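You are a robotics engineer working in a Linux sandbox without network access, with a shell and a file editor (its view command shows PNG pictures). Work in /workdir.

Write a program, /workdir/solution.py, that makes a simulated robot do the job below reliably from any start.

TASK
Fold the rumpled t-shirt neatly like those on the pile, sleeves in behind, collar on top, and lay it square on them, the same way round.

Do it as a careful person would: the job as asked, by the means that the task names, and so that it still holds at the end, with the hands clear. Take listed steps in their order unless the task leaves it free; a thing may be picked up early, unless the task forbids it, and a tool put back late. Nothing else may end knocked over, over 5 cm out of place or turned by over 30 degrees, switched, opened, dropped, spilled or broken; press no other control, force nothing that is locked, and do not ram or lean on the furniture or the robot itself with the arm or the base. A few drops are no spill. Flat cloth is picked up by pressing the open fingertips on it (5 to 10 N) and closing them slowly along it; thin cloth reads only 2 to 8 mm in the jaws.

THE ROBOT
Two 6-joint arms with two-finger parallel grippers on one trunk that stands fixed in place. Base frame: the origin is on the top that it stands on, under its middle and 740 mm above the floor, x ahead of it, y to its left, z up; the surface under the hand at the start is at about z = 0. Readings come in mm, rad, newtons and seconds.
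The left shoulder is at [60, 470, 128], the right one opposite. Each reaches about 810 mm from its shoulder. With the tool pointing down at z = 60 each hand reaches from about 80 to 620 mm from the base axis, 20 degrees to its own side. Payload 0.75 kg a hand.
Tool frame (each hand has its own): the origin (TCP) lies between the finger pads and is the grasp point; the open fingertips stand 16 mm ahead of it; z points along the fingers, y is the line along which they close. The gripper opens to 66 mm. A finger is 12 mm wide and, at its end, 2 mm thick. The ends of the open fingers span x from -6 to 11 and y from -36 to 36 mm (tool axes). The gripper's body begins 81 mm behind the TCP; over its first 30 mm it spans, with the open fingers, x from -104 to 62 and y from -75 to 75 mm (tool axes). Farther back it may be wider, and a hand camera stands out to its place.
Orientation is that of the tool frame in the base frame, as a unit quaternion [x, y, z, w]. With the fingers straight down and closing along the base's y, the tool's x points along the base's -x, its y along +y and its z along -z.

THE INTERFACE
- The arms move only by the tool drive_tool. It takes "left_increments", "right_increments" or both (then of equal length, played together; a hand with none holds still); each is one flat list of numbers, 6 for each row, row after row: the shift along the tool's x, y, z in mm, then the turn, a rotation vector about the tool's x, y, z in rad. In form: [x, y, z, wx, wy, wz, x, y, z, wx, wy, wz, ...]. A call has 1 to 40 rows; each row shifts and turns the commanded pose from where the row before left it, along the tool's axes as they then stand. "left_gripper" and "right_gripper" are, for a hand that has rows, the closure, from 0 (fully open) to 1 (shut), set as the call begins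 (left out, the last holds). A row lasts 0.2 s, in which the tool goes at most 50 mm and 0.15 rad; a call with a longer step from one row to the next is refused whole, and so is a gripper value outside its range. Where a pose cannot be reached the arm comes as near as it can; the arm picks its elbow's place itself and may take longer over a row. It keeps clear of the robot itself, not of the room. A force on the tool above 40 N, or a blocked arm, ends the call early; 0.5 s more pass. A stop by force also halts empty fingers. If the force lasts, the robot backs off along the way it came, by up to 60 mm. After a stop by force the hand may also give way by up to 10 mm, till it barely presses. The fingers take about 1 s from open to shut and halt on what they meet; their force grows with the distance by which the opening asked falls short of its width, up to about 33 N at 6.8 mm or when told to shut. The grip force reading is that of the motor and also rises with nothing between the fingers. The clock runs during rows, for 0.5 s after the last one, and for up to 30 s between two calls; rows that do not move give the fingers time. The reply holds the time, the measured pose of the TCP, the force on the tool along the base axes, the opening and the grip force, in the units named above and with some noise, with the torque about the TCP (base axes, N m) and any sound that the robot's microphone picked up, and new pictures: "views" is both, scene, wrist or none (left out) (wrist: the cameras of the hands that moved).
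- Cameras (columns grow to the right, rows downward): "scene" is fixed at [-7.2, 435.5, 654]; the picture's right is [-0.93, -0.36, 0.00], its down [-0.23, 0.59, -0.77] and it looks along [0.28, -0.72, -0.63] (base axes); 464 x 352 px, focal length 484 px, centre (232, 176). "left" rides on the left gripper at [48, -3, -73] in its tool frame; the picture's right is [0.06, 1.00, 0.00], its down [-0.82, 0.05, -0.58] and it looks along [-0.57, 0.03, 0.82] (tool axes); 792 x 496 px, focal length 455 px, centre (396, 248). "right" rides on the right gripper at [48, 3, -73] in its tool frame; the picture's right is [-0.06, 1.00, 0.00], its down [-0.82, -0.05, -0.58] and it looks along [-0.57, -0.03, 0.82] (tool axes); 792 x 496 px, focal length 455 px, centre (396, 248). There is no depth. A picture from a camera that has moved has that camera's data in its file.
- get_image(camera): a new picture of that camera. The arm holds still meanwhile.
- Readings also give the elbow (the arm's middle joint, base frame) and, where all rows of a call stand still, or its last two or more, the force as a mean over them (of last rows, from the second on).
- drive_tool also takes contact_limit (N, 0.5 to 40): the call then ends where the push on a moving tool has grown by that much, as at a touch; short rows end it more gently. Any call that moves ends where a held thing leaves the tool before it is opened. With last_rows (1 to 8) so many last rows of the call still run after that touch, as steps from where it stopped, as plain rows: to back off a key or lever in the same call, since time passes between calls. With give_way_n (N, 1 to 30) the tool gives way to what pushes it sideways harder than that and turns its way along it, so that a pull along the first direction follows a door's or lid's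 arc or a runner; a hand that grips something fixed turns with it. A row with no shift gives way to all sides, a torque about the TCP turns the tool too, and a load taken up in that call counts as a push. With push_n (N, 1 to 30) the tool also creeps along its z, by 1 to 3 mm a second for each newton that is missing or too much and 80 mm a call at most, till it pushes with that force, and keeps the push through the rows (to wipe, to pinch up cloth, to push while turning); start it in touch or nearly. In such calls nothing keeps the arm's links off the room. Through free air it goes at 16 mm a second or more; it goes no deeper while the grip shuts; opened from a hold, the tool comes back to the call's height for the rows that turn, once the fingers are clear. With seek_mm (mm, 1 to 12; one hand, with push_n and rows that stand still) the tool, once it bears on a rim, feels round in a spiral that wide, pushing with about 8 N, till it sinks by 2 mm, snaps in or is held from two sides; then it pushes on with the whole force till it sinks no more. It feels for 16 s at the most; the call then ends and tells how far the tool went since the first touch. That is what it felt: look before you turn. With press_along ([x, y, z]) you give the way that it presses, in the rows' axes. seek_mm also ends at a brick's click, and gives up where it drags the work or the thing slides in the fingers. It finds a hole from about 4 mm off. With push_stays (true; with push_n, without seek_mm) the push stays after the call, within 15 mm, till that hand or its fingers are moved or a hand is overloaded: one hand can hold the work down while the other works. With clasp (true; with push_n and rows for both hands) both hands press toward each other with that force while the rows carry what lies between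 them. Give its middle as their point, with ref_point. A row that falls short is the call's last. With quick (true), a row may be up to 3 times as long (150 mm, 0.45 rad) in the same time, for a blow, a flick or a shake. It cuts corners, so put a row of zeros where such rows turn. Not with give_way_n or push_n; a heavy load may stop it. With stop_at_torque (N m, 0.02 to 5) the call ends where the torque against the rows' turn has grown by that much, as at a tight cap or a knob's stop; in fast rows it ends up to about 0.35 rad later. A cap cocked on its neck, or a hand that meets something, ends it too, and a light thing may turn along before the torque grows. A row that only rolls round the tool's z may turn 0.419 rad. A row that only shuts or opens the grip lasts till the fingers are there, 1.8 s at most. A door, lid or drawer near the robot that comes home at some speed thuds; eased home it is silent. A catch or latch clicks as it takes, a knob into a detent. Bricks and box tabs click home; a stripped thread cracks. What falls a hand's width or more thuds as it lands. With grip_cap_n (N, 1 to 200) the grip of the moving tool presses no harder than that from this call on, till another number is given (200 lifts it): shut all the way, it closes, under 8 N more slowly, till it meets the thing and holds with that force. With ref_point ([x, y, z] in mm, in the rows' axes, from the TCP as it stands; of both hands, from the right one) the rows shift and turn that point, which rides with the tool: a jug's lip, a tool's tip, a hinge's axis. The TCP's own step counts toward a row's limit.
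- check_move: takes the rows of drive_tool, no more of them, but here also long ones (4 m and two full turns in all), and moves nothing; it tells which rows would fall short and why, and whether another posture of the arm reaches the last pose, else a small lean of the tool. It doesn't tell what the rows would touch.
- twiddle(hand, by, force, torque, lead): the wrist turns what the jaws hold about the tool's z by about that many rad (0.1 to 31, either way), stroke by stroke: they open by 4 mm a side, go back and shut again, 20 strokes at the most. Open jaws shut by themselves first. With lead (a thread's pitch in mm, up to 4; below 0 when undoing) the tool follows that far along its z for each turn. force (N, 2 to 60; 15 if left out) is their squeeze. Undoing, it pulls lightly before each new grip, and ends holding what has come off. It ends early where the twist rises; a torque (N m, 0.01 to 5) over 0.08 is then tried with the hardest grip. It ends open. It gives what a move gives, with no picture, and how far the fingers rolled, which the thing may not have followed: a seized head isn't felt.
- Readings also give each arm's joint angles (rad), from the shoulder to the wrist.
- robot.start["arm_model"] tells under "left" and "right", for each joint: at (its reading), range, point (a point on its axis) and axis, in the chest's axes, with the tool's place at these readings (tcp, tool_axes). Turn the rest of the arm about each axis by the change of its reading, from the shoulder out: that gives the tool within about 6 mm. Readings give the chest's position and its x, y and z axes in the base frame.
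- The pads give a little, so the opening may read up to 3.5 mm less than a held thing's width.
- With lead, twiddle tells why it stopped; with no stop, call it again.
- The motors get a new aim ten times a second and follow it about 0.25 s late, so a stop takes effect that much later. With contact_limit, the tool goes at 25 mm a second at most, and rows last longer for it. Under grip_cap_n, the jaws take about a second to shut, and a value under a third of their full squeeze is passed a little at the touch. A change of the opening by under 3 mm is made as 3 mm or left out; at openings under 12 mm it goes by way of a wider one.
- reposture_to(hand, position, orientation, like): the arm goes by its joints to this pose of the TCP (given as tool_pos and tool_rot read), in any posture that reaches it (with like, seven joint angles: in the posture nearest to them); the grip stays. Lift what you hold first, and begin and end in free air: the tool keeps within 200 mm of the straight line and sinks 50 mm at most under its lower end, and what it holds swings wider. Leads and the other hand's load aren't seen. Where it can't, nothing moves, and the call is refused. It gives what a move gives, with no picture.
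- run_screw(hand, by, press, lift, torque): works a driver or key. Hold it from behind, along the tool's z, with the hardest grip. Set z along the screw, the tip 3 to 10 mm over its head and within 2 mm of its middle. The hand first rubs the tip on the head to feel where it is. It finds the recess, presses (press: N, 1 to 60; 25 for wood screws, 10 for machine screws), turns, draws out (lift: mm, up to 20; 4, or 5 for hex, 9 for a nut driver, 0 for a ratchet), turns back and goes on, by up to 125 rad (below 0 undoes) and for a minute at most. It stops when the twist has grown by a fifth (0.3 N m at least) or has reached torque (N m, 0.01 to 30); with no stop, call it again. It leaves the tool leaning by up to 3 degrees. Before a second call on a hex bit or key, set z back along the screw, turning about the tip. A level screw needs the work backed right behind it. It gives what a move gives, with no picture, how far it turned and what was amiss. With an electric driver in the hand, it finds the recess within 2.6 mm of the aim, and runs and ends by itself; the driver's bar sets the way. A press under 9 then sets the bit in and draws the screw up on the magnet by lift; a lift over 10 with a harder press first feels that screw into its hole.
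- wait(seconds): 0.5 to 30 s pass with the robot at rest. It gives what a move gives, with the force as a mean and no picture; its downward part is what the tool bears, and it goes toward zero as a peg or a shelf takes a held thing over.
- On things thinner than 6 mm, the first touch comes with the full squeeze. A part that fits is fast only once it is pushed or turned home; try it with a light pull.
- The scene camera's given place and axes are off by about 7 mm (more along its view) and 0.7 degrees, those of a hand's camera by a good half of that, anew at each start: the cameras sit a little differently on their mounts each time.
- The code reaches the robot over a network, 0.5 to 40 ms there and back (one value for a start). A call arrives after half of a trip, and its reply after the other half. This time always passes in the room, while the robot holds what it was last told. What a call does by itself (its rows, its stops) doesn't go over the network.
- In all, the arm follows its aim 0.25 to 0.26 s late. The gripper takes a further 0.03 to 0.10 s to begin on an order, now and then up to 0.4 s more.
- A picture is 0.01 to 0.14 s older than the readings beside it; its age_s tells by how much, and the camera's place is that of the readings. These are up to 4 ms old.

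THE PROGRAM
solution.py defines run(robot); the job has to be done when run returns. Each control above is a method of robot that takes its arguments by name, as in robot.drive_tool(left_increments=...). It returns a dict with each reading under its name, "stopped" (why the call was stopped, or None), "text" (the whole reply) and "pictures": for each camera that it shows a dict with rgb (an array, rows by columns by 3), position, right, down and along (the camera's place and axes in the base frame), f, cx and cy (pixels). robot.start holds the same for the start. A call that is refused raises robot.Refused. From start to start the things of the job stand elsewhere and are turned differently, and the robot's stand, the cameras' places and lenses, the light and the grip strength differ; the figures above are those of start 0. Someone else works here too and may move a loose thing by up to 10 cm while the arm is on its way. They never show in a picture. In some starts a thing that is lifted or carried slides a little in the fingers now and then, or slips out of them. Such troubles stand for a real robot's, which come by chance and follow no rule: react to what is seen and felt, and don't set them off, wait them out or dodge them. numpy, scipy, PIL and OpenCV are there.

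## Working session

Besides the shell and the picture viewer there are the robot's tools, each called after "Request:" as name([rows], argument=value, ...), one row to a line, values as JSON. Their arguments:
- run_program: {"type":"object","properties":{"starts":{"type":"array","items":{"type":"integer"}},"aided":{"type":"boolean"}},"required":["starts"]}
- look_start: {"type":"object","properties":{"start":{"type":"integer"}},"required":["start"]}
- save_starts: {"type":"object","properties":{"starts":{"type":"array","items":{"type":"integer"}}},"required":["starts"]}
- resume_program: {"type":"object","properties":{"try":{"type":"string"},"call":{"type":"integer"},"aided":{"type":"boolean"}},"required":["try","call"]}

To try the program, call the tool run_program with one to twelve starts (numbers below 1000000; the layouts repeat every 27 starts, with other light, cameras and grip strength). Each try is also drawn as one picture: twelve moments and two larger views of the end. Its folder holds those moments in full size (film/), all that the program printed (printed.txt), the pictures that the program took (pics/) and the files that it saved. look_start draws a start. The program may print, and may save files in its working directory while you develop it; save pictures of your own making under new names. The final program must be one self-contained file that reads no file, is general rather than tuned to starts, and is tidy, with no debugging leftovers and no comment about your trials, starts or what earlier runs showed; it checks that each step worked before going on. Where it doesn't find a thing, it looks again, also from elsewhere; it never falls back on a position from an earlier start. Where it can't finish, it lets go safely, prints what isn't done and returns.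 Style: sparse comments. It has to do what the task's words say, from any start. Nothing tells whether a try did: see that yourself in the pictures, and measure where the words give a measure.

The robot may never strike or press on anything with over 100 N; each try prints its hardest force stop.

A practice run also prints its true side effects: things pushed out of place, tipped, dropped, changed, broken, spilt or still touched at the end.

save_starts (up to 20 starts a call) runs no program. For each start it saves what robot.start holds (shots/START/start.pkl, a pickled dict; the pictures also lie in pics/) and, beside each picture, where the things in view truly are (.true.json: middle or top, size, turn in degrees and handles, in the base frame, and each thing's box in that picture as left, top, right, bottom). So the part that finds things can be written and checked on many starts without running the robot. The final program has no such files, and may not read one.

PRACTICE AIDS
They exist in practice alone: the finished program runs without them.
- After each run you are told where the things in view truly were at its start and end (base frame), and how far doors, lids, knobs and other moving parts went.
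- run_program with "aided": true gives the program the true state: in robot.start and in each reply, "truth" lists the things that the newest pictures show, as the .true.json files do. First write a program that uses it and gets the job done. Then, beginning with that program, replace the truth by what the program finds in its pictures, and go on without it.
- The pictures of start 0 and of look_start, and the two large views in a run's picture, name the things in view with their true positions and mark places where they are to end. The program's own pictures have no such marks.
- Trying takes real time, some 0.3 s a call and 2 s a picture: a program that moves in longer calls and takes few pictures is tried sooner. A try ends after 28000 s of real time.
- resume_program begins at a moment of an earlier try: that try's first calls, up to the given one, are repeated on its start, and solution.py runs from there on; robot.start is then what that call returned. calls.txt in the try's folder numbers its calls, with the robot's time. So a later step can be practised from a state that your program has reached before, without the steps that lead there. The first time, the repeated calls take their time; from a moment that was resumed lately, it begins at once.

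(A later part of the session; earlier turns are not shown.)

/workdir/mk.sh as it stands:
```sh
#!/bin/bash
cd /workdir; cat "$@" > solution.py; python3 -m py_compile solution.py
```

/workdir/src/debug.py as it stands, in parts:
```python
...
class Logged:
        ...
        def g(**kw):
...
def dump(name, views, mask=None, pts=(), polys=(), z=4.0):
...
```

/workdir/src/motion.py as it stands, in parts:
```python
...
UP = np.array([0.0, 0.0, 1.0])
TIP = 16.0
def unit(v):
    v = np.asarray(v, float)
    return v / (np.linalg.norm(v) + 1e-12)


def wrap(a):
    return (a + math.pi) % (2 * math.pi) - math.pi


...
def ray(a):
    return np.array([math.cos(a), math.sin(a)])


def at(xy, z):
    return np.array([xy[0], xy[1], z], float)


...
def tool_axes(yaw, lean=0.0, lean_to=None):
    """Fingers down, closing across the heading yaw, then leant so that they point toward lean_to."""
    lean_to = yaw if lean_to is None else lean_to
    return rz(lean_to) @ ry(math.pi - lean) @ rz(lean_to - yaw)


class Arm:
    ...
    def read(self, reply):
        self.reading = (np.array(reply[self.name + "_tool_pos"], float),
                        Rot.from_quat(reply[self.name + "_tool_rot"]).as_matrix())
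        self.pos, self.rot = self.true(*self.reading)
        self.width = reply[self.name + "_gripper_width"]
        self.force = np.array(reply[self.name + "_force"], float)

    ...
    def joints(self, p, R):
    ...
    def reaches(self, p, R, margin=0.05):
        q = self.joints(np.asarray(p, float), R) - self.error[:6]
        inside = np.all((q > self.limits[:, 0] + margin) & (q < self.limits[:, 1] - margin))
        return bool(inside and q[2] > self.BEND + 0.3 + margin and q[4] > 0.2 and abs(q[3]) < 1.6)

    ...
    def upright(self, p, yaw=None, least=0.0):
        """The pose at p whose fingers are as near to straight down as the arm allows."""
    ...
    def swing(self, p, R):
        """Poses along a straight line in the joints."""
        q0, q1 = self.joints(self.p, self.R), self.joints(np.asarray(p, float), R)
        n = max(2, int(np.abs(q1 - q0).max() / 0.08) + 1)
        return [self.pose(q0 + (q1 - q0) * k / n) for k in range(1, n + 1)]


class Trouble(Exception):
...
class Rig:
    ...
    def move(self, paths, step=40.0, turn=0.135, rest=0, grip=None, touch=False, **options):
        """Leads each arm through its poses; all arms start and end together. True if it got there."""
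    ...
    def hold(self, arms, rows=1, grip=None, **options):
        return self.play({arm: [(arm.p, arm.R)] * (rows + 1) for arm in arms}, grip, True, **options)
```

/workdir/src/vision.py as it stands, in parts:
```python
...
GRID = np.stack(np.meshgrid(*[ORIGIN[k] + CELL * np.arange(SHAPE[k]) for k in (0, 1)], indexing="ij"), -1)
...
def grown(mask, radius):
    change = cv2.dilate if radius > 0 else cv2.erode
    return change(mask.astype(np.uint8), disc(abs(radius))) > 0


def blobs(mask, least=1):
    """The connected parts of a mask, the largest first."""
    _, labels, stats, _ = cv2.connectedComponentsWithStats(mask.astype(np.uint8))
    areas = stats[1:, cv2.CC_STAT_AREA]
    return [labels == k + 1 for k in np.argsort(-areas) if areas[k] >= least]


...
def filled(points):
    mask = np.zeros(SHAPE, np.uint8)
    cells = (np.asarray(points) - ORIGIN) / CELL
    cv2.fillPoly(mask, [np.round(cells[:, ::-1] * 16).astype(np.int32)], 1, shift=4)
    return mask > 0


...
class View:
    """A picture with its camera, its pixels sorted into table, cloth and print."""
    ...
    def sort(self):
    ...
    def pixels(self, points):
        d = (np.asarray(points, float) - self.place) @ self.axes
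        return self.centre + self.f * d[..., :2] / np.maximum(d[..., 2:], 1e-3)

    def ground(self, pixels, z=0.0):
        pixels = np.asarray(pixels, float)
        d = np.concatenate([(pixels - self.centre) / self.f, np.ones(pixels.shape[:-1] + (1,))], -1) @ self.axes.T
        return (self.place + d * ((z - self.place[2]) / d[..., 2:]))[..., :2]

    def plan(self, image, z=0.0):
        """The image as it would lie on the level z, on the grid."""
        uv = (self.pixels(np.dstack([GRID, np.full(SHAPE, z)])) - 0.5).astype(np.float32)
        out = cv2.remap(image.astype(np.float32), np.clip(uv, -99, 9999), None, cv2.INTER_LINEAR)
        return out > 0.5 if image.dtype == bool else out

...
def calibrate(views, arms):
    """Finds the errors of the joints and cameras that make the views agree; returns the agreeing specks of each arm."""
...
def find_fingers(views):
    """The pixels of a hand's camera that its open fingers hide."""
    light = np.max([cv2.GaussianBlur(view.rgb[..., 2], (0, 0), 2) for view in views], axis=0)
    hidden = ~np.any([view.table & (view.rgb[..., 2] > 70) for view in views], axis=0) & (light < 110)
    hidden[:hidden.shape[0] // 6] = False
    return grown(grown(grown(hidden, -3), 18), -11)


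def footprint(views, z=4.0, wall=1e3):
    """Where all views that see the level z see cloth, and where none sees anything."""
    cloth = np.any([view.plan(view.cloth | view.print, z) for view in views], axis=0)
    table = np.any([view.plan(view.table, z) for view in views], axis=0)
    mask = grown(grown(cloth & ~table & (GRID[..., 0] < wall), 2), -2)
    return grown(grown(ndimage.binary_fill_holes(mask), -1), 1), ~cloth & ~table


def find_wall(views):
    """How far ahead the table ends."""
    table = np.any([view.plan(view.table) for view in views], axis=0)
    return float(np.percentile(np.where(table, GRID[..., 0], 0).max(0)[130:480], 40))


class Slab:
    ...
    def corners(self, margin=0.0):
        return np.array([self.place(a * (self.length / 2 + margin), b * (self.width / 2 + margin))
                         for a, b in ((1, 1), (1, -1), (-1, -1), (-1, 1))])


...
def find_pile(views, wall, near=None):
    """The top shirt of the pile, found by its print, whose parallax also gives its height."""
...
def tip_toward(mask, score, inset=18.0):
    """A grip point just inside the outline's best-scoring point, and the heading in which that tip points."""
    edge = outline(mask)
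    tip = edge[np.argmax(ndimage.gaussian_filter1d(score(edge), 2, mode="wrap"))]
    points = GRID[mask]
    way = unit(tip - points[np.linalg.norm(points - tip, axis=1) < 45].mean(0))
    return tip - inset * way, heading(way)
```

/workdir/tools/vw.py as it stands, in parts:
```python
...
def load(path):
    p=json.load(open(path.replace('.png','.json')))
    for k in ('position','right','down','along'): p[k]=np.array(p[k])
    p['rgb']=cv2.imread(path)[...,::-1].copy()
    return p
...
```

View /workdir/view/a.png

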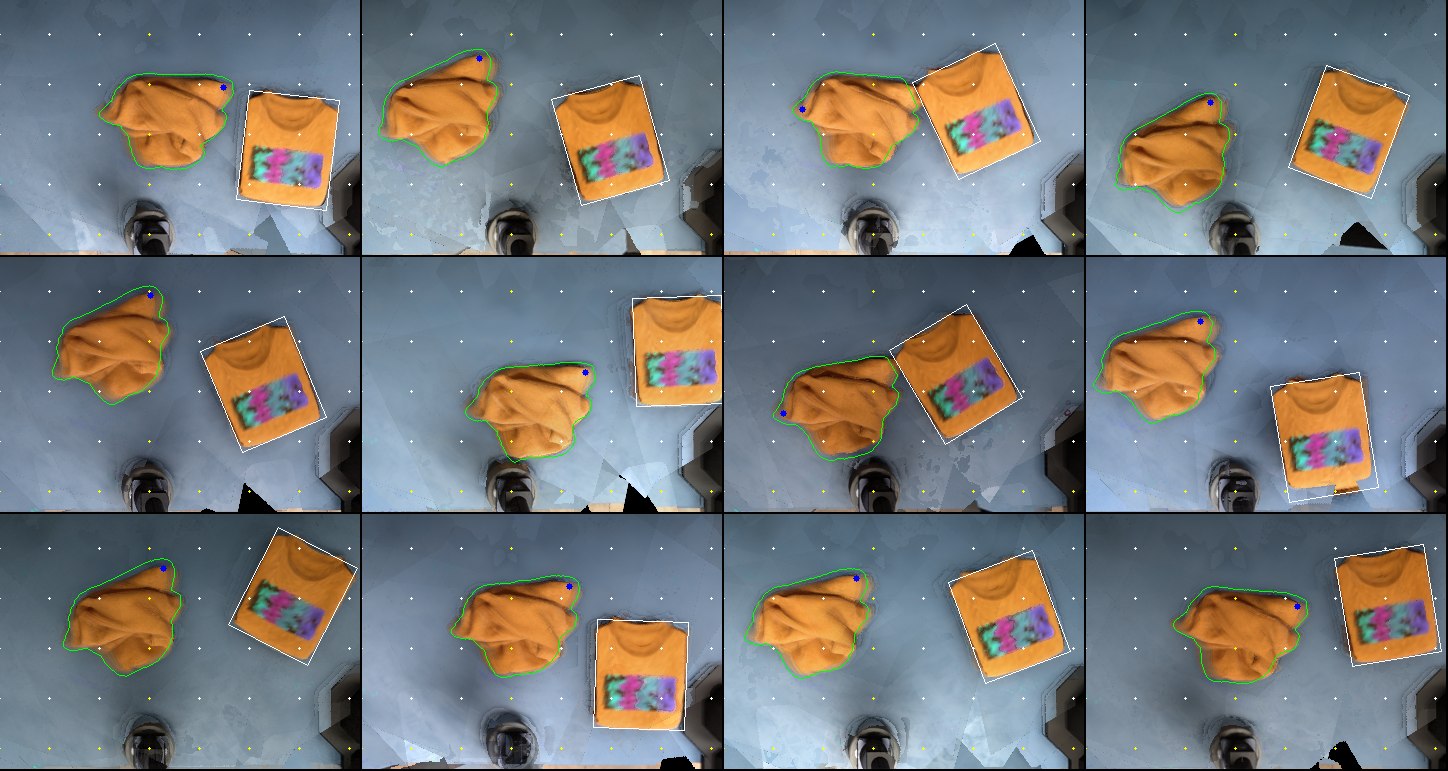

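```bash
cd /workdir; cat > src/hands.py <<'E'


class Hands(Rig):
    """Looking, pinching and letting go."""

    def __init__(self, robot):
        super().__init__(robot)
        self.arms = (self.left, self.right)
        self.wall, self.pile = None, None
        self.held = {}

    def other(self, arm):
        return self.right if arm is self.left else self.left

    def travel(self, goals, **options):
        """Takes empty hands to poses in free air."""
        low = {arm: [arm.upright(at(arm.p, 130), self.yaw_of(arm))] for arm in goals if arm.p[2] < 95}
        if low:
            self.move(low)
        paths = {arm: arm.swing(*pose) for arm, pose in goals.items()}
        return self.move(paths, step=80, turn=0.25, quick=True, **options)

    def yaw_of(self, arm):
        q = arm.joints(arm.p, arm.R)
        return q[0] - q[5]

    def overhead(self, arm, xy, height=520.0, back=40.0):
        """A pose from which the hand's camera, rolled to the top, looks down on xy."""
        bearing = arm.bearing(xy)
        for back in np.arange(back, 400.0, 20.0):
            lean = 0.6 + math.atan2(back - 40, height + 90)
            pose = at(xy - back * ray(bearing), height), tool_axes(bearing + 2.92 * arm.side, lean, bearing)
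            if arm.reaches(*pose):
                return pose
        raise Trouble(f"the {arm.name} hand cannot look at {np.round(xy)}")

    def parked(self, arm):
        bearing = -0.1 * arm.side
        return at(arm.shoulder[:2] + 330 * ray(bearing), 400), tool_axes(bearing + 2.92 * arm.side, 0.6, bearing)

    def shoot(self, goals):
        self.travel(goals, rest=2, grip=0.0, views="wrist")
        return [View(self.last["pictures"][arm.name], arm) for arm in goals]

    def survey(self):
        """Looks over the table with both hands and sets the cameras right by the marks on it."""
        views = [View(self.robot.start["pictures"]["scene"])]
        self.travel({arm: self.parked(arm) for arm in self.arms})
        for left, right in (((400, 330, 500), (250, -30, 520)), ((330, 170, 520), (300, -230, 520)),
                            ((250, -20, 520), (420, -380, 480))):
            views += self.shoot({arm: self.overhead(arm, np.array(spot[:2]), spot[2])
                                 for arm, spot in zip(self.arms, (left, right))})
        self.travel({arm: self.overhead(arm, np.array([380, 300 * arm.side]), 400) for arm in self.arms})
        for left, right in (((300, 260, 280), (330, -60, 200)), ((330, 80, 200), (300, -260, 280))):
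            views += self.shoot({arm: arm.upright(spot) for arm, spot in zip(self.arms, (left, right))})
        for arm in self.arms:
            arm.fingers = find_fingers([view for view in views if view.arm is arm])
        for view in views:
            view.sort()
        print("agree", calibrate(views, self.arms))
        self.wall = find_wall(views)
        self.pile = find_pile(views, self.wall)
        return views

    def shirt(self, views):
        mask = footprint(views, 4.0, self.wall - 8)[0]
        for view in views:
            shadow = view.ground(view.pixels([at(c, self.pile.top) for c in self.pile.corners(8)]), 4.0)
            hidden = filled(cv2.convexHull(np.vstack([shadow, self.pile.corners(8)]).astype(np.float32))[:, 0])
            mask &= ~hidden | np.any([v.plan(v.cloth, 4.0) for v in views if v is not view] or [False], axis=0)
        parts = blobs(grown(grown(mask & ~filled(self.pile.corners(8)), -2), 2), 2000)
        return parts[0] if parts else None

    def hover(self, arm, xy, way):
        """The pose over xy whose fingers close across the heading way."""
        bearing = arm.bearing(xy)
        yaw = bearing + wrap(2 * (way - bearing)) / 2
        return yaw

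    def pinch(self, spots, opening=38.0, force=6.0, level=0.0):
        """spots: for each arm the point, the tool's yaw and the heading in which the cloth's tip points."""
        poses = {}
        for arm, (xy, yaw, way) in spots.items():
            R = arm.upright(at(xy, level + 40), yaw)[1]
            poses[arm] = at(xy, level) - (TIP + 12) * R[:, 2], R
        self.travel({arm: (p - 70 * R[:, 2], R) for arm, (p, R) in poses.items()}, grip=1 - opening / 66)
        self.move({arm: [pose] for arm, pose in poses.items()}, step=30)
        self.hold(list(spots), 5, push_n=force)
        self.hold(list(spots), 2, push_n=force, grip=1.0)
        for arm, (xy, yaw, way) in spots.items():
            self.held[arm] = yaw - way
        return all(arm.width > 1.5 for arm in spots)

    def carry(self, ways, step=45.0, **options):
        """ways: for each arm a list of (x, y, z, heading of the held tip)."""
        paths = {}
        for arm, way in ways.items():
            marks = [np.r_[arm.p, self.yaw_of(arm)]]
            for x, y, z, tip in way:
                bearing = arm.bearing((x, y))
                yaw = marks[-1][3] if tip is None else marks[-1][3] + wrap(tip + self.held[arm] - marks[-1][3])
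                marks.append(np.array([x, y, z, np.clip(yaw, bearing - 2.85, bearing + 2.85)]))
            fine = [a + (b - a) * k / 4 for a, b in zip(marks, marks[1:]) for k in range(1, 5)]
            paths[arm] = [arm.upright(m[:3], m[3]) for m in fine]
        return self.move(paths, step=step, turn=0.14, **options)

    def release(self, arms, opening=30.0):
        self.hold(arms, 1, grip=1 - opening / 66)
        self.move({arm: [(arm.p + 90 * unit(UP - arm.R[:, 2]), arm.R)] for arm in arms})
        for arm in arms:
            self.held.pop(arm, None)
E
cat > exp/e4.py <<'E'

def run(robot):
    robot = Logged(robot); robot.verbose = False; g = Hands(robot); L, R = g.arms
    views = g.survey(); m = g.shirt(views); c = GRID[m].mean(0)
    xy, way = tip_toward(m, lambda e: np.linalg.norm(e - c, axis=1), 22)
    dump('heap', views, m, [xy], [g.pile.corners()]); print('t', g.last['t'])
    g.travel({R: g.overhead(R, np.array([350, -330]), 480)})
    H = math.pi / 2
    for k in range(3):
        print('pinch', g.pinch({L: (xy, g.hover(L, xy, way), way)}), L.width, g.last['t'])
        g.carry({L: [(*xy, 200, None), (350, 100, 580, None), (330, 30, 500, None), (360, 270, 250, H), (380, 480, 60, H)]})
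        views = g.shoot({R: g.overhead(R, np.array([330, 180]))}); robot.shirt()
        m = g.shirt(views)
        xy, way = tip_toward(m, lambda e: np.linalg.norm(e - L.pos[:2], axis=1))
        d = np.linalg.norm(xy - L.pos[:2]); print('length', d)
        dump('laid', views, m, [xy, L.pos])
        if d > 400: break
        g.release([L]); g.travel({R: g.overhead(R, np.array([350, -330]), 480)})
    print('pinch', g.pinch({R: (xy, g.hover(R, xy, way), way)}), R.width, g.last['t'])
    def pair(x, y, z, a, d): 
        u = ray(H + a) * d / 2
        return (x + u[0], y + u[1], z, H + a), (x - u[0], y - u[1], z, -H + a)
    def both(*steps, **kw):
        ps = [pair(*s) for s in steps]
        return g.carry({L: [p[0] for p in ps], R: [p[1] for p in ps]}, **kw)
    d += 25
    both((320, 200, 200, -0.2, d), (260, 150, 400, -0.25, d), views='both'); robot.shirt(); print(L.force, R.force, L.width, R.width)
    both((230, 160, 310, -0.3, d), (360, 190, 170, -0.15, d), (470, 210, 40, 0, d)); robot.shirt()
    ends = L.pos[:2].copy(), R.pos[:2].copy()
    g.release([R])
    views = g.shoot({R: g.overhead(R, np.array([300, 170]))}); robot.shirt()
    m = g.shirt(views); u = unit(ends[1] - ends[0]); n = np.array([u[1], -u[0]])
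    xy, way = tip_toward(m, lambda e: (e - ends[0]) @ n)
    print('third', (xy - ends[0]) @ u, (xy - ends[0]) @ n, d)
    dump('diag', views, m, [xy, *ends])
    print('pinch', g.pinch({R: (xy, g.hover(R, xy, way), way)}), R.width, g.last['t'])
    d = np.linalg.norm(xy - L.pos[:2]) + 10; print('span', d)
    both((330, 220, 200, -0.5, d), (300, 150, 460, -0.15, d), views='both'); robot.shirt(); print(L.force, R.force, L.width, R.width)
    both((235, 150, 360, -0.15, d), (380, 160, 190, -0.05, d), (500, 170, 30, 0, d)); robot.shirt()
    g.release([L, R])
    views = g.shoot({R: g.overhead(R, np.array([330, 100])), L: g.parked(L)})[:1]
    views += g.shoot({L: g.overhead(L, np.array([350, 180])), R: g.parked(R)})[:1]; robot.shirt()
    dump('flat', views, g.shirt(views)); print('t', g.last['t'])
E
./mk.sh src/motion.py src/vision.py src/hands.py src/debug.py exp/e4.py
cat > tools/fake.py <<'E'
"""Kinematic stand-in for the robot: checks row limits and joint ranges; pictures are canned."""
import pickle,sys,numpy as np
from scipy.spatial.transform import Rotation as Rot
class Fake:
    class Refused(Exception): pass
    def __init__(s,ns,start=7):
        s.start=pickle.load(open(f'/workdir/shots/{start}/start.pkl','rb')); s.ns=ns
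        s.arms={h:ns['Arm'](h,s.start) for h in('left','right')}; s.t=0; s.w={'left':66,'right':66}; s.quiet=False; s.bad=0
    def drive_tool(s,**kw):
        k=3 if kw.get('quick') else 1; r=dict(s.start); r['pictures']={}
        for h,a in s.arms.items():
            rows=np.array(kw.get(h+'_increments',[])).reshape(-1,6)
            if len(rows):
                n=len(rows); assert n<=40
                assert np.linalg.norm(rows[:,:3],axis=1).max()<=50*k and np.linalg.norm(rows[:,3:],axis=1).max()<=.15*k,(h,rows)
            if h+'_gripper' in kw: s.w[h]=max(5,66*(1-kw[h+'_gripper']))
            for row in rows:
                q0=a.joints(a.p,a.R)
                a.p=a.p+a.R@row[:3]; a.R=a.R@Rot.from_rotvec(row[3:]).as_matrix()
                q=a.joints(a.p,a.R)
                if not a.reaches(a.p,a.R,0.0) or np.abs(q-q0).max()>.5 or a.p[2]<5:
                    s.bad+=1; print('BAD',h,a.p.round(),q.round(2),(q-q0).round(2))
            r[h+'_tool_pos']=a.p.tolist(); r[h+'_tool_rot']=Rot.from_matrix(a.R).as_quat().tolist(); r[h+'_gripper_width']=s.w[h]
            p=dict(s.start['pictures'][h]); r['pictures'][h]=p
        s.t+=n*.2+.5; r['t']=round(s.t,1); r['stopped']=None
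        if not s.quiet: print(r['t'],n,*[(h[0],a.p.round().tolist(),round(np.degrees(np.arccos(-a.R[2,2])))) for h,a in s.arms.items()],'gap',round(np.linalg.norm(s.arms['left'].p-s.arms['right'].p)))
        return r
E
python3 - <<'E'
import sys; sys.path.insert(0,'/workdir/tools')
from fake import *
ns={}; exec(open('/workdir/solution.py').read(),ns)
import math
ns['calibrate']=lambda *a:0; ns['find_wall']=lambda v:640; ns['find_pile']=lambda *a:ns['Slab']((200,-250),0,220,180,37); ns['dump']=lambda *a,**k:0
ns['Hands'].shirt=lambda s,v: ns['filled']([(200,0),(300,0),(300,100)])
tips=iter([((330,60),-.8),((270,60),-1.7),((190,130),3.)]); ns['tip_toward']=lambda *a:(lambda t:(np.array(t[0],float),t[1]))(next(tips))
ns['run'](Fake(ns))
E
```

```text
2.9 12 ('l', [388.0, 437.0, 400.0], 34) ('r', [388.0, -437.0, 400.0], 34) gap 874
4.8 7 ('l', [363.0, 345.0, 500.0], 34) ('r', [202.0, -140.0, 520.0], 42) gap 512
6.1 4 ('l', [276.0, 229.0, 520.0], 38) ('r', [272.0, -258.0, 520.0], 34) gap 488
7.6 5 ('l', [199.0, 111.0, 520.0], 44) ('r', [381.0, -390.0, 480.0], 34) gap 534
8.9 4 ('l', [345.0, 319.0, 400.0], 34) ('r', [345.0, -319.0, 400.0], 34) gap 638
12.6 16 ('l', [300.0, 260.0, 280.0], 0) ('r', [330.0, -60.0, 200.0], 0) gap 331
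14.1 5 ('l', [330.0, 80.0, 200.0], 0) ('r', [300.0, -260.0, 280.0], 0) gap 351
agree 0
t 14.1
17.2 13 ('l', [330.0, 80.0, 200.0], 0) ('r', [314.0, -347.0, 480.0], 34) gap 511
18.1 2 ('l', [330.0, 60.0, 98.0], 0) ('r', [314.0, -347.0, 480.0], 34) gap 559
19.2 3 ('l', [330.0, 60.0, 28.0], 0) ('r', [314.0, -347.0, 480.0], 34) gap 609
20.7 5 ('l', [330.0, 60.0, 28.0], 0) ('r', [314.0, -347.0, 480.0], 34) gap 609
21.6 2 ('l', [330.0, 60.0, 28.0], 0) ('r', [314.0, -347.0, 480.0], 34) gap 609
pinch True 5 21.6
30.1 40 ('l', [374.0, 414.0, 119.0], 0) ('r', [314.0, -347.0, 480.0], 34) gap 845
31.0 2 ('l', [380.0, 480.0, 60.0], 0) ('r', [314.0, -347.0, 480.0], 34) gap 930
32.7 6 ('l', [380.0, 480.0, 60.0], 0) ('r', [230.0, -60.0, 520.0], 54) gap 725
length 434.1661110202368
36.0 14 ('l', [380.0, 480.0, 60.0], 0) ('r', [270.0, 60.0, 98.0], 0) gap 436
37.1 3 ('l', [380.0, 480.0, 60.0], 0) ('r', [270.0, 60.0, 28.0], 0) gap 435
38.6 5 ('l', [380.0, 480.0, 60.0], 0) ('r', [270.0, 60.0, 28.0], 0) gap 435
39.5 2 ('l', [380.0, 480.0, 60.0], 0) ('r', [270.0, 60.0, 28.0], 0) gap 435
pinch True 5 39.5
42.0 10 ('l', [317.0, 372.0, 400.0], 3) ('r', [203.0, -72.0, 400.0], 16) gap 459
[1.1 0.4 0.4] [ 0.5  0.1 -0.4] 5 5
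44.9 12 ('l', [470.0, 440.0, 40.0], 0) ('r', [470.0, -20.0, 40.0], 8) gap 459
45.6 1 ('l', [470.0, 440.0, 40.0], 0) ('r', [470.0, -20.0, 40.0], 8) gap 459
BAD right [467. -23. 100.] [ 0.83  0.97  0.44 -0.    1.59 -0.74] [ 0.    0.01 -0.12 -0.    0.11 -0.  ]
BAD right [464. -26. 129.] [ 0.83  1.04  0.2  -0.    1.76 -0.74] [ 0.    0.07 -0.24 -0.    0.17 -0.  ]
46.7 3 ('l', [470.0, 440.0, 40.0], 0) ('r', [464.0, -26.0, 129.0], 8) gap 474
BAD right [451. -15. 161.] [ 0.86  0.97  0.24  0.    1.74 -0.47] [ 0.03 -0.07  0.04  0.   -0.02  0.27]
BAD right [437.  -6. 193.] [ 0.89  0.9   0.27  0.    1.72 -0.21] [ 0.03 -0.07  0.03  0.   -0.02  0.27]
BAD right [422.   1. 224.] [0.91 0.83 0.31 0.   1.7  0.06] [ 0.03 -0.07  0.03 -0.   -0.02  0.27]
BAD right [406.   6. 255.] [0.94 0.76 0.34 0.   1.68 0.32] [ 0.03 -0.07  0.04  0.   -0.02  0.26]
BAD right [388.   9. 286.] [0.97 0.69 0.38 0.   1.66 0.59] [ 0.03 -0.07  0.04  0.   -0.02  0.26]
BAD right [370.   9. 316.] [1.   0.62 0.41 0.   1.64 0.85] [ 0.03 -0.07  0.03 -0.   -0.02  0.26]
BAD right [351.   8. 345.] [1.02 0.55 0.45 0.   1.61 1.11] [ 0.03 -0.07  0.04  0.   -0.02  0.26]
BAD right [332.   5. 373.] [1.05 0.48 0.48 0.   1.59 1.37] [ 0.03 -0.07  0.04  0.   -0.02  0.26]
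50.4 16 ('l', [470.0, 440.0, 40.0], 0) ('r', [216.0, -55.0, 520.0], 53) gap 734
third 309.5827290914415 279.99374427977455 459.1661110202368
52.3 7 ('l', [470.0, 440.0, 40.0], 0) ('r', [187.0, 115.0, 97.0], 9) gap 435
53.4 3 ('l', [470.0, 440.0, 40.0], 0) ('r', [189.0, 126.0, 28.0], 9) gap 421
54.9 5 ('l', [470.0, 440.0, 40.0], 0) ('r', [189.0, 126.0, 28.0], 9) gap 421
55.8 2 ('l', [470.0, 440.0, 40.0], 0) ('r', [189.0, 126.0, 28.0], 9) gap 421
pinch True 5 55.8
span 427.41821113544313
59.5 16 ('l', [332.0, 361.0, 460.0], 17) ('r', [268.0, -61.0, 460.0], 39) gap 427
[1.1 0.4 0.4] [ 0.5  0.1 -0.4] 5 5
62.8 14 ('l', [500.0, 384.0, 30.0], 0) ('r', [500.0, -44.0, 30.0], 8) gap 427
63.5 1 ('l', [500.0, 384.0, 30.0], 0) ('r', [500.0, -44.0, 30.0], 8) gap 427
BAD right [497. -47.  90.] [ 0.77  1.    0.42 -0.    1.59 -0.8 ] [ 0.    0.01 -0.12 -0.    0.11 -0.  ]
BAD right [494. -50. 119.] [ 0.77  1.06  0.2  -0.    1.75 -0.8 ] [ 0.    0.06 -0.22 -0.    0.16 -0.  ]
64.6 3 ('l', [500.0, 384.0, 120.0], 0) ('r', [494.0, -50.0, 119.0], 8) gap 434
BAD right [482. -40. 152.] [ 0.8   0.98  0.23  0.    1.73 -0.53] [ 0.03 -0.07  0.03  0.   -0.01  0.27]
BAD right [468. -31. 185.] [ 0.82  0.92  0.26  0.    1.72 -0.26] [ 0.03 -0.07  0.03 -0.   -0.01  0.27]
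BAD right [453. -24. 218.] [0.85 0.85 0.29 0.   1.71 0.01] [ 0.03 -0.07  0.03  0.   -0.01  0.27]
BAD right [437. -20. 250.] [0.87 0.78 0.32 0.   1.7  0.27] [ 0.03 -0.07  0.03  0.   -0.01  0.27]
BAD right [420. -17. 281.] [ 0.9   0.71  0.35 -0.    1.69  0.54] [ 0.03 -0.07  0.03 -0.   -0.01  0.27]
BAD right [402. -16. 312.] [0.92 0.64 0.38 0.   1.68 0.81] [ 0.03 -0.07  0.03  0.   -0.01  0.27]
BAD right [383. -17. 342.] [0.95 0.57 0.41 0.   1.67 1.08] [ 0.03 -0.07  0.03 -0.   -0.01  0.27]
BAD right [364. -21. 371.] [0.98 0.5  0.44 0.   1.65 1.34] [ 0.03 -0.07  0.03 -0.   -0.01  0.27]
BAD right [344. -26. 399.] [1.   0.43 0.46 0.   1.64 1.61] [ 0.03 -0.07  0.03  0.   -0.01  0.27]
BAD right [324. -33. 425.] [1.03 0.36 0.49 0.   1.63 1.87] [ 0.03 -0.07  0.03 -0.   -0.01  0.26]
68.3 16 ('l', [388.0, 437.0, 400.0], 34) ('r', [244.0, -81.0, 520.0], 49) gap 551
70.4 8 ('l', [293.0, 237.0, 520.0], 38) ('r', [388.0, -437.0, 400.0], 34) gap 691
t 70.4
```

```bash
cd /workdir && ls -la . src exp tools && cat src/motion.py
```

```text
.:
total 80
drwxr-xr-x 11 agent agent  4096 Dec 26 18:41 .
drwxr-xr-x 22 root  root   4096 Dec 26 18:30 ..
drwxr-xr-x  2 agent agent  4096 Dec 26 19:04 __pycache__
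drwxr-xr-x  2 agent agent  4096 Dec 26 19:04 exp
-rwxr-xr-x  1 agent agent    83 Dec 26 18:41 mk.sh
drwxr-xr-x  2 agent agent  4096 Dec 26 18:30 pics
drwxr-xr-x 21 agent agent  4096 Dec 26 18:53 runs
drwxr-xr-x 34 agent agent  4096 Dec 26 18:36 shots
-rw-r--r--  1 agent agent 31519 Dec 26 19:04 solution.py
drwxr-xr-x  2 agent agent  4096 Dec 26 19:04 src
drwxr-xr-x  3 agent agent  4096 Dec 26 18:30 start0
drwxr-xr-x  2 agent agent  4096 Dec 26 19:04 tools
drwxr-xr-x  2 agent agent  4096 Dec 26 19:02 view

exp:
total 28
drwxr-xr-x  2 agent agent 4096 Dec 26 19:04 .
drwxr-xr-x 11 agent agent 4096 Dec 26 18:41 ..
-rw-r--r--  1 agent agent  645 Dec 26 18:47 common.py
-rw-r--r--  1 agent agent 1005 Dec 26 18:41 e1.py
-rw-r--r--  1 agent agent  779 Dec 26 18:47 e2.py
-rw-r--r--  1 agent agent 1293 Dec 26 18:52 e3.py
-rw-r--r--  1 agent agent 2685 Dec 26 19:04 e4.py

src:
total 44
drwxr-xr-x  2 agent agent  4096 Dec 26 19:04 .
drwxr-xr-x 11 agent agent  4096 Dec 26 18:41 ..
-rw-r--r--  1 agent agent  2657 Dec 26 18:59 debug.py
-rw-r--r--  1 agent agent  5485 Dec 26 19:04 hands.py
-rw-r--r--  1 agent agent  8424 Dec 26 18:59 motion.py
-rw-r--r--  1 agent agent 12268 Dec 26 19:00 vision.py

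tools:
total 52
drwxr-xr-x  2 agent agent 4096 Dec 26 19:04 .
drwxr-xr-x 11 agent agent 4096 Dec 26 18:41 ..
-rw-r--r--  1 agent agent  997 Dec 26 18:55 cal0.py
-rw-r--r--  1 agent agent 2561 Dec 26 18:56 cal1.py
-rw-r--r--  1 agent agent 1682 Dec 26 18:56 cal2.py
-rw-r--r--  1 agent agent 1851 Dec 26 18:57 cal3.py
-rw-r--r--  1 agent agent 1765 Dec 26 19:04 fake.py
-rw-r--r--  1 agent agent  392 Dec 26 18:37 heap.py
-rw-r--r--  1 agent agent  892 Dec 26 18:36 sheet.py
-rw-r--r--  1 agent agent  781 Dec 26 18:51 show.py
-rw-r--r--  1 agent agent 1039 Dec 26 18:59 t_cal.py
-rw-r--r--  1 agent agent 1240 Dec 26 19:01 t_pile.py
-rw-r--r--  1 agent agent 1426 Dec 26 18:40 vw.py
import math

import cv2
import numpy as np
from scipy import ndimage, optimize
from scipy.spatial.transform import Rotation as Rot

UP = np.array([0.0, 0.0, 1.0])
TIP = 16.0


def unit(v):
    v = np.asarray(v, float)
    return v / (np.linalg.norm(v) + 1e-12)


def wrap(a):
    return (a + math.pi) % (2 * math.pi) - math.pi


def heading(v):
    return math.atan2(v[1], v[0])


def ray(a):
    return np.array([math.cos(a), math.sin(a)])


def at(xy, z):
    return np.array([xy[0], xy[1], z], float)


def rz(a):
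    c, s = math.cos(a), math.sin(a)
    return np.array([[c, -s, 0], [s, c, 0], [0, 0, 1.0]])


def ry(a):
    c, s = math.cos(a), math.sin(a)
    return np.array([[c, 0, s], [0, 1.0, 0], [-s, 0, c]])


def tool_axes(yaw, lean=0.0, lean_to=None):
    """Fingers down, closing across the heading yaw, then leant so that they point toward lean_to."""
    lean_to = yaw if lean_to is None else lean_to
    return rz(lean_to) @ ry(math.pi - lean) @ rz(lean_to - yaw)


class Arm:
    """One arm. Its poses are true ones: the joints' errors are taken off on the way to the motors."""

    BEND = 0.196

    def __init__(self, name, start):
        model = start["arm_model"][name]
        points = np.array(model["point"], float)
        self.name = name
        self.side = 1.0 if points[1, 1] > 0 else -1.0
        self.shoulder = points[1] + np.array(start["chest position"], float)
        self.upper = np.linalg.norm(points[3] - points[1])
        self.fore = np.linalg.norm(points[5] - points[3])
        self.hand = np.linalg.norm(np.array(model["tcp"]) - points[5])
        self.limits = np.array(model["range"], float)[[0, 1, 3, 4, 5, 6]]
        self.error = np.zeros(12)
        self.fingers = None
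        self.closure = 0.0
        self.read(start)
        self.sync()

    def read(self, reply):
        self.reading = (np.array(reply[self.name + "_tool_pos"], float),
                        Rot.from_quat(reply[self.name + "_tool_rot"]).as_matrix())
        self.pos, self.rot = self.true(*self.reading)
        self.width = reply[self.name + "_gripper_width"]
        self.force = np.array(reply[self.name + "_force"], float)

    def sync(self):
        self.p, self.R = self.pos.copy(), self.rot.copy()

    def correct(self, error):
        sent = self.motor(self.p, self.R)
        self.error = np.array(error)
        self.p, self.R = self.true(*sent)
        self.pos, self.rot = self.true(*self.reading)

    def true(self, p, R):
        return self.pose(self.joints(p, R) + self.error[:6])

    def motor(self, p, R):
        return self.pose(self.joints(p, R) - self.error[:6])

    def bearing(self, p):
        return heading(np.asarray(p)[:2] - self.shoulder[:2])

    def joints(self, p, R):
        w = p - self.hand * R[:, 2] - self.shoulder
        a, b = self.upper, self.fore
        d = np.clip(np.linalg.norm(w), 50, a + b - 1e-3)
        first = math.atan2(math.hypot(w[0], w[1]), w[2]) - math.acos((a * a + d * d - b * b) / (2 * a * d))
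        elbow = math.pi - math.acos((a * a + b * b - d * d) / (2 * a * b))
        M = (rz(heading(w)) @ ry(first + elbow)).T @ R
        return np.array([heading(w), first - self.BEND, elbow + self.BEND, math.atan2(M[1, 2], M[0, 2]),
                         math.acos(np.clip(M[2, 2], -1, 1)), math.atan2(M[2, 1], -M[2, 0])])

    def pose(self, q):
        first, pitch = q[1] + self.BEND, q[1] + q[2]
        R = rz(q[0]) @ ry(pitch) @ rz(q[3]) @ ry(q[4]) @ rz(q[5])
        w = rz(q[0]) @ (self.upper * ry(first)[:, 2] + self.fore * ry(pitch)[:, 2])
        return self.shoulder + w + self.hand * R[:, 2], R

    def reaches(self, p, R, margin=0.05):
        q = self.joints(np.asarray(p, float), R) - self.error[:6]
        inside = np.all((q > self.limits[:, 0] + margin) & (q < self.limits[:, 1] - margin))
        return bool(inside and q[2] > self.BEND + 0.3 + margin and q[4] > 0.2 and abs(q[3]) < 1.6)

    def least_lean(self, p, yaw, lean_to=None, least=0.0):
        lean_to = self.bearing(p) if lean_to is None else lean_to
        for lean in np.arange(least, 2.0, 0.02):
            if self.reaches(p, tool_axes(yaw, lean, lean_to), 0.1):
                return float(lean)
        return None

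    def upright(self, p, yaw=None, least=0.0):
        """The pose at p whose fingers are as near to straight down as the arm allows."""
        p = np.asarray(p, float)
        yaw = self.bearing(p) if yaw is None else yaw
        lean = self.least_lean(p, yaw, least=least)
        if lean is None:
            raise Trouble(f"the {self.name} hand cannot reach {np.round(p)}")
        return p, tool_axes(yaw, lean, self.bearing(p))

    def swing(self, p, R):
        """Poses along a straight line in the joints."""
        q0, q1 = self.joints(self.p, self.R), self.joints(np.asarray(p, float), R)
        n = max(2, int(np.abs(q1 - q0).max() / 0.08) + 1)
        return [self.pose(q0 + (q1 - q0) * k / n) for k in range(1, n + 1)]


class Trouble(Exception):
    pass


def resample(path, shares):
    """Poses at the given (fractional) indices of a list of poses."""
    out = []
    for s in shares:
        i = min(int(s), len(path) - 2)
        (p0, R0), (p1, R1) = path[i], path[i + 1]
        turn = Rot.from_matrix(R0.T @ R1).as_rotvec()
        out.append((p0 + (p1 - p0) * (s - i), R0 @ Rot.from_rotvec(turn * (s - i)).as_matrix()))
    return out


def rows_of(path):
    rows = []
    for (p0, R0), (p1, R1) in zip(path, path[1:]):
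        rows += [*(R0.T @ (p1 - p0)), *Rot.from_matrix(R0.T @ R1).as_rotvec()]
    return [round(float(v), 5) for v in rows]


class Rig:
    def __init__(self, robot):
        self.robot = robot
        self.left, self.right = Arm("left", robot.start), Arm("right", robot.start)
        self.last = robot.start

    def take(self, reply):
        self.last = reply
        for arm in (self.left, self.right):
            arm.read(reply)
        return reply

    def move(self, paths, step=40.0, turn=0.135, rest=0, grip=None, touch=False, **options):
        """Leads each arm through its poses; all arms start and end together. True if it got there."""
        paths = {arm: [(arm.p, arm.R)] + [(np.asarray(p, float), R) for p, R in way] for arm, way in paths.items()}
        n = max(len(way) for way in paths.values()) - 1
        even = {arm: resample(way, np.linspace(0, len(way) - 1, n + 1)) for arm, way in paths.items()}
        cost = np.zeros(n)
        for way in even.values():
            for i, ((p0, R0), (p1, R1)) in enumerate(zip(way, way[1:])):
                angle = Rot.from_matrix(R0.T @ R1).magnitude()
                cost[i] = max(cost[i], np.linalg.norm(p1 - p0) / step, angle / turn, 1e-6)
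        clock = np.concatenate([[0], np.cumsum(cost)])
        shares = np.interp(np.linspace(0, clock[-1], int(math.ceil(clock[-1])) + 1), clock, np.arange(n + 1))
        return self.play({arm: resample(way, shares) + [way[-1]] * rest for arm, way in even.items()},
                         grip, touch, **options)

    def play(self, paths, grip=None, touch=False, **options):
        """Plays paths of one pose a row; the first pose of each is where the arm was last sent."""
        count = len(next(iter(paths.values()))) - 1
        for first in range(0, count, 40):
            call = dict(options)
            if first + 40 < count:
                call.pop("views", None)
            for arm, way in paths.items():
                call[arm.name + "_increments"] = rows_of([arm.motor(*pose) for pose in way[first:first + 41]])
                closure = grip.get(arm) if isinstance(grip, dict) else grip
                if closure is not None and first == 0:
                    call[arm.name + "_gripper"] = arm.closure = float(closure)
            reply = self.take(self.robot.drive_tool(**call))
            short = bool(reply["stopped"]) or any("out of reach" in key for key in reply)
            for arm, way in paths.items():
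                arm.p, arm.R = way[min(first + 40, count)]
                astray = np.linalg.norm(arm.p - arm.pos) > 14 or Rot.from_matrix(arm.R.T @ arm.rot).magnitude() > 0.05
                if short or "push_n" in options or (astray and not touch):
                    arm.sync()
            if short:
                return False
        return True

    def hold(self, arms, rows=1, grip=None, **options):
        return self.play({arm: [(arm.p, arm.R)] * (rows + 1) for arm in arms}, grip, True, **options)
```

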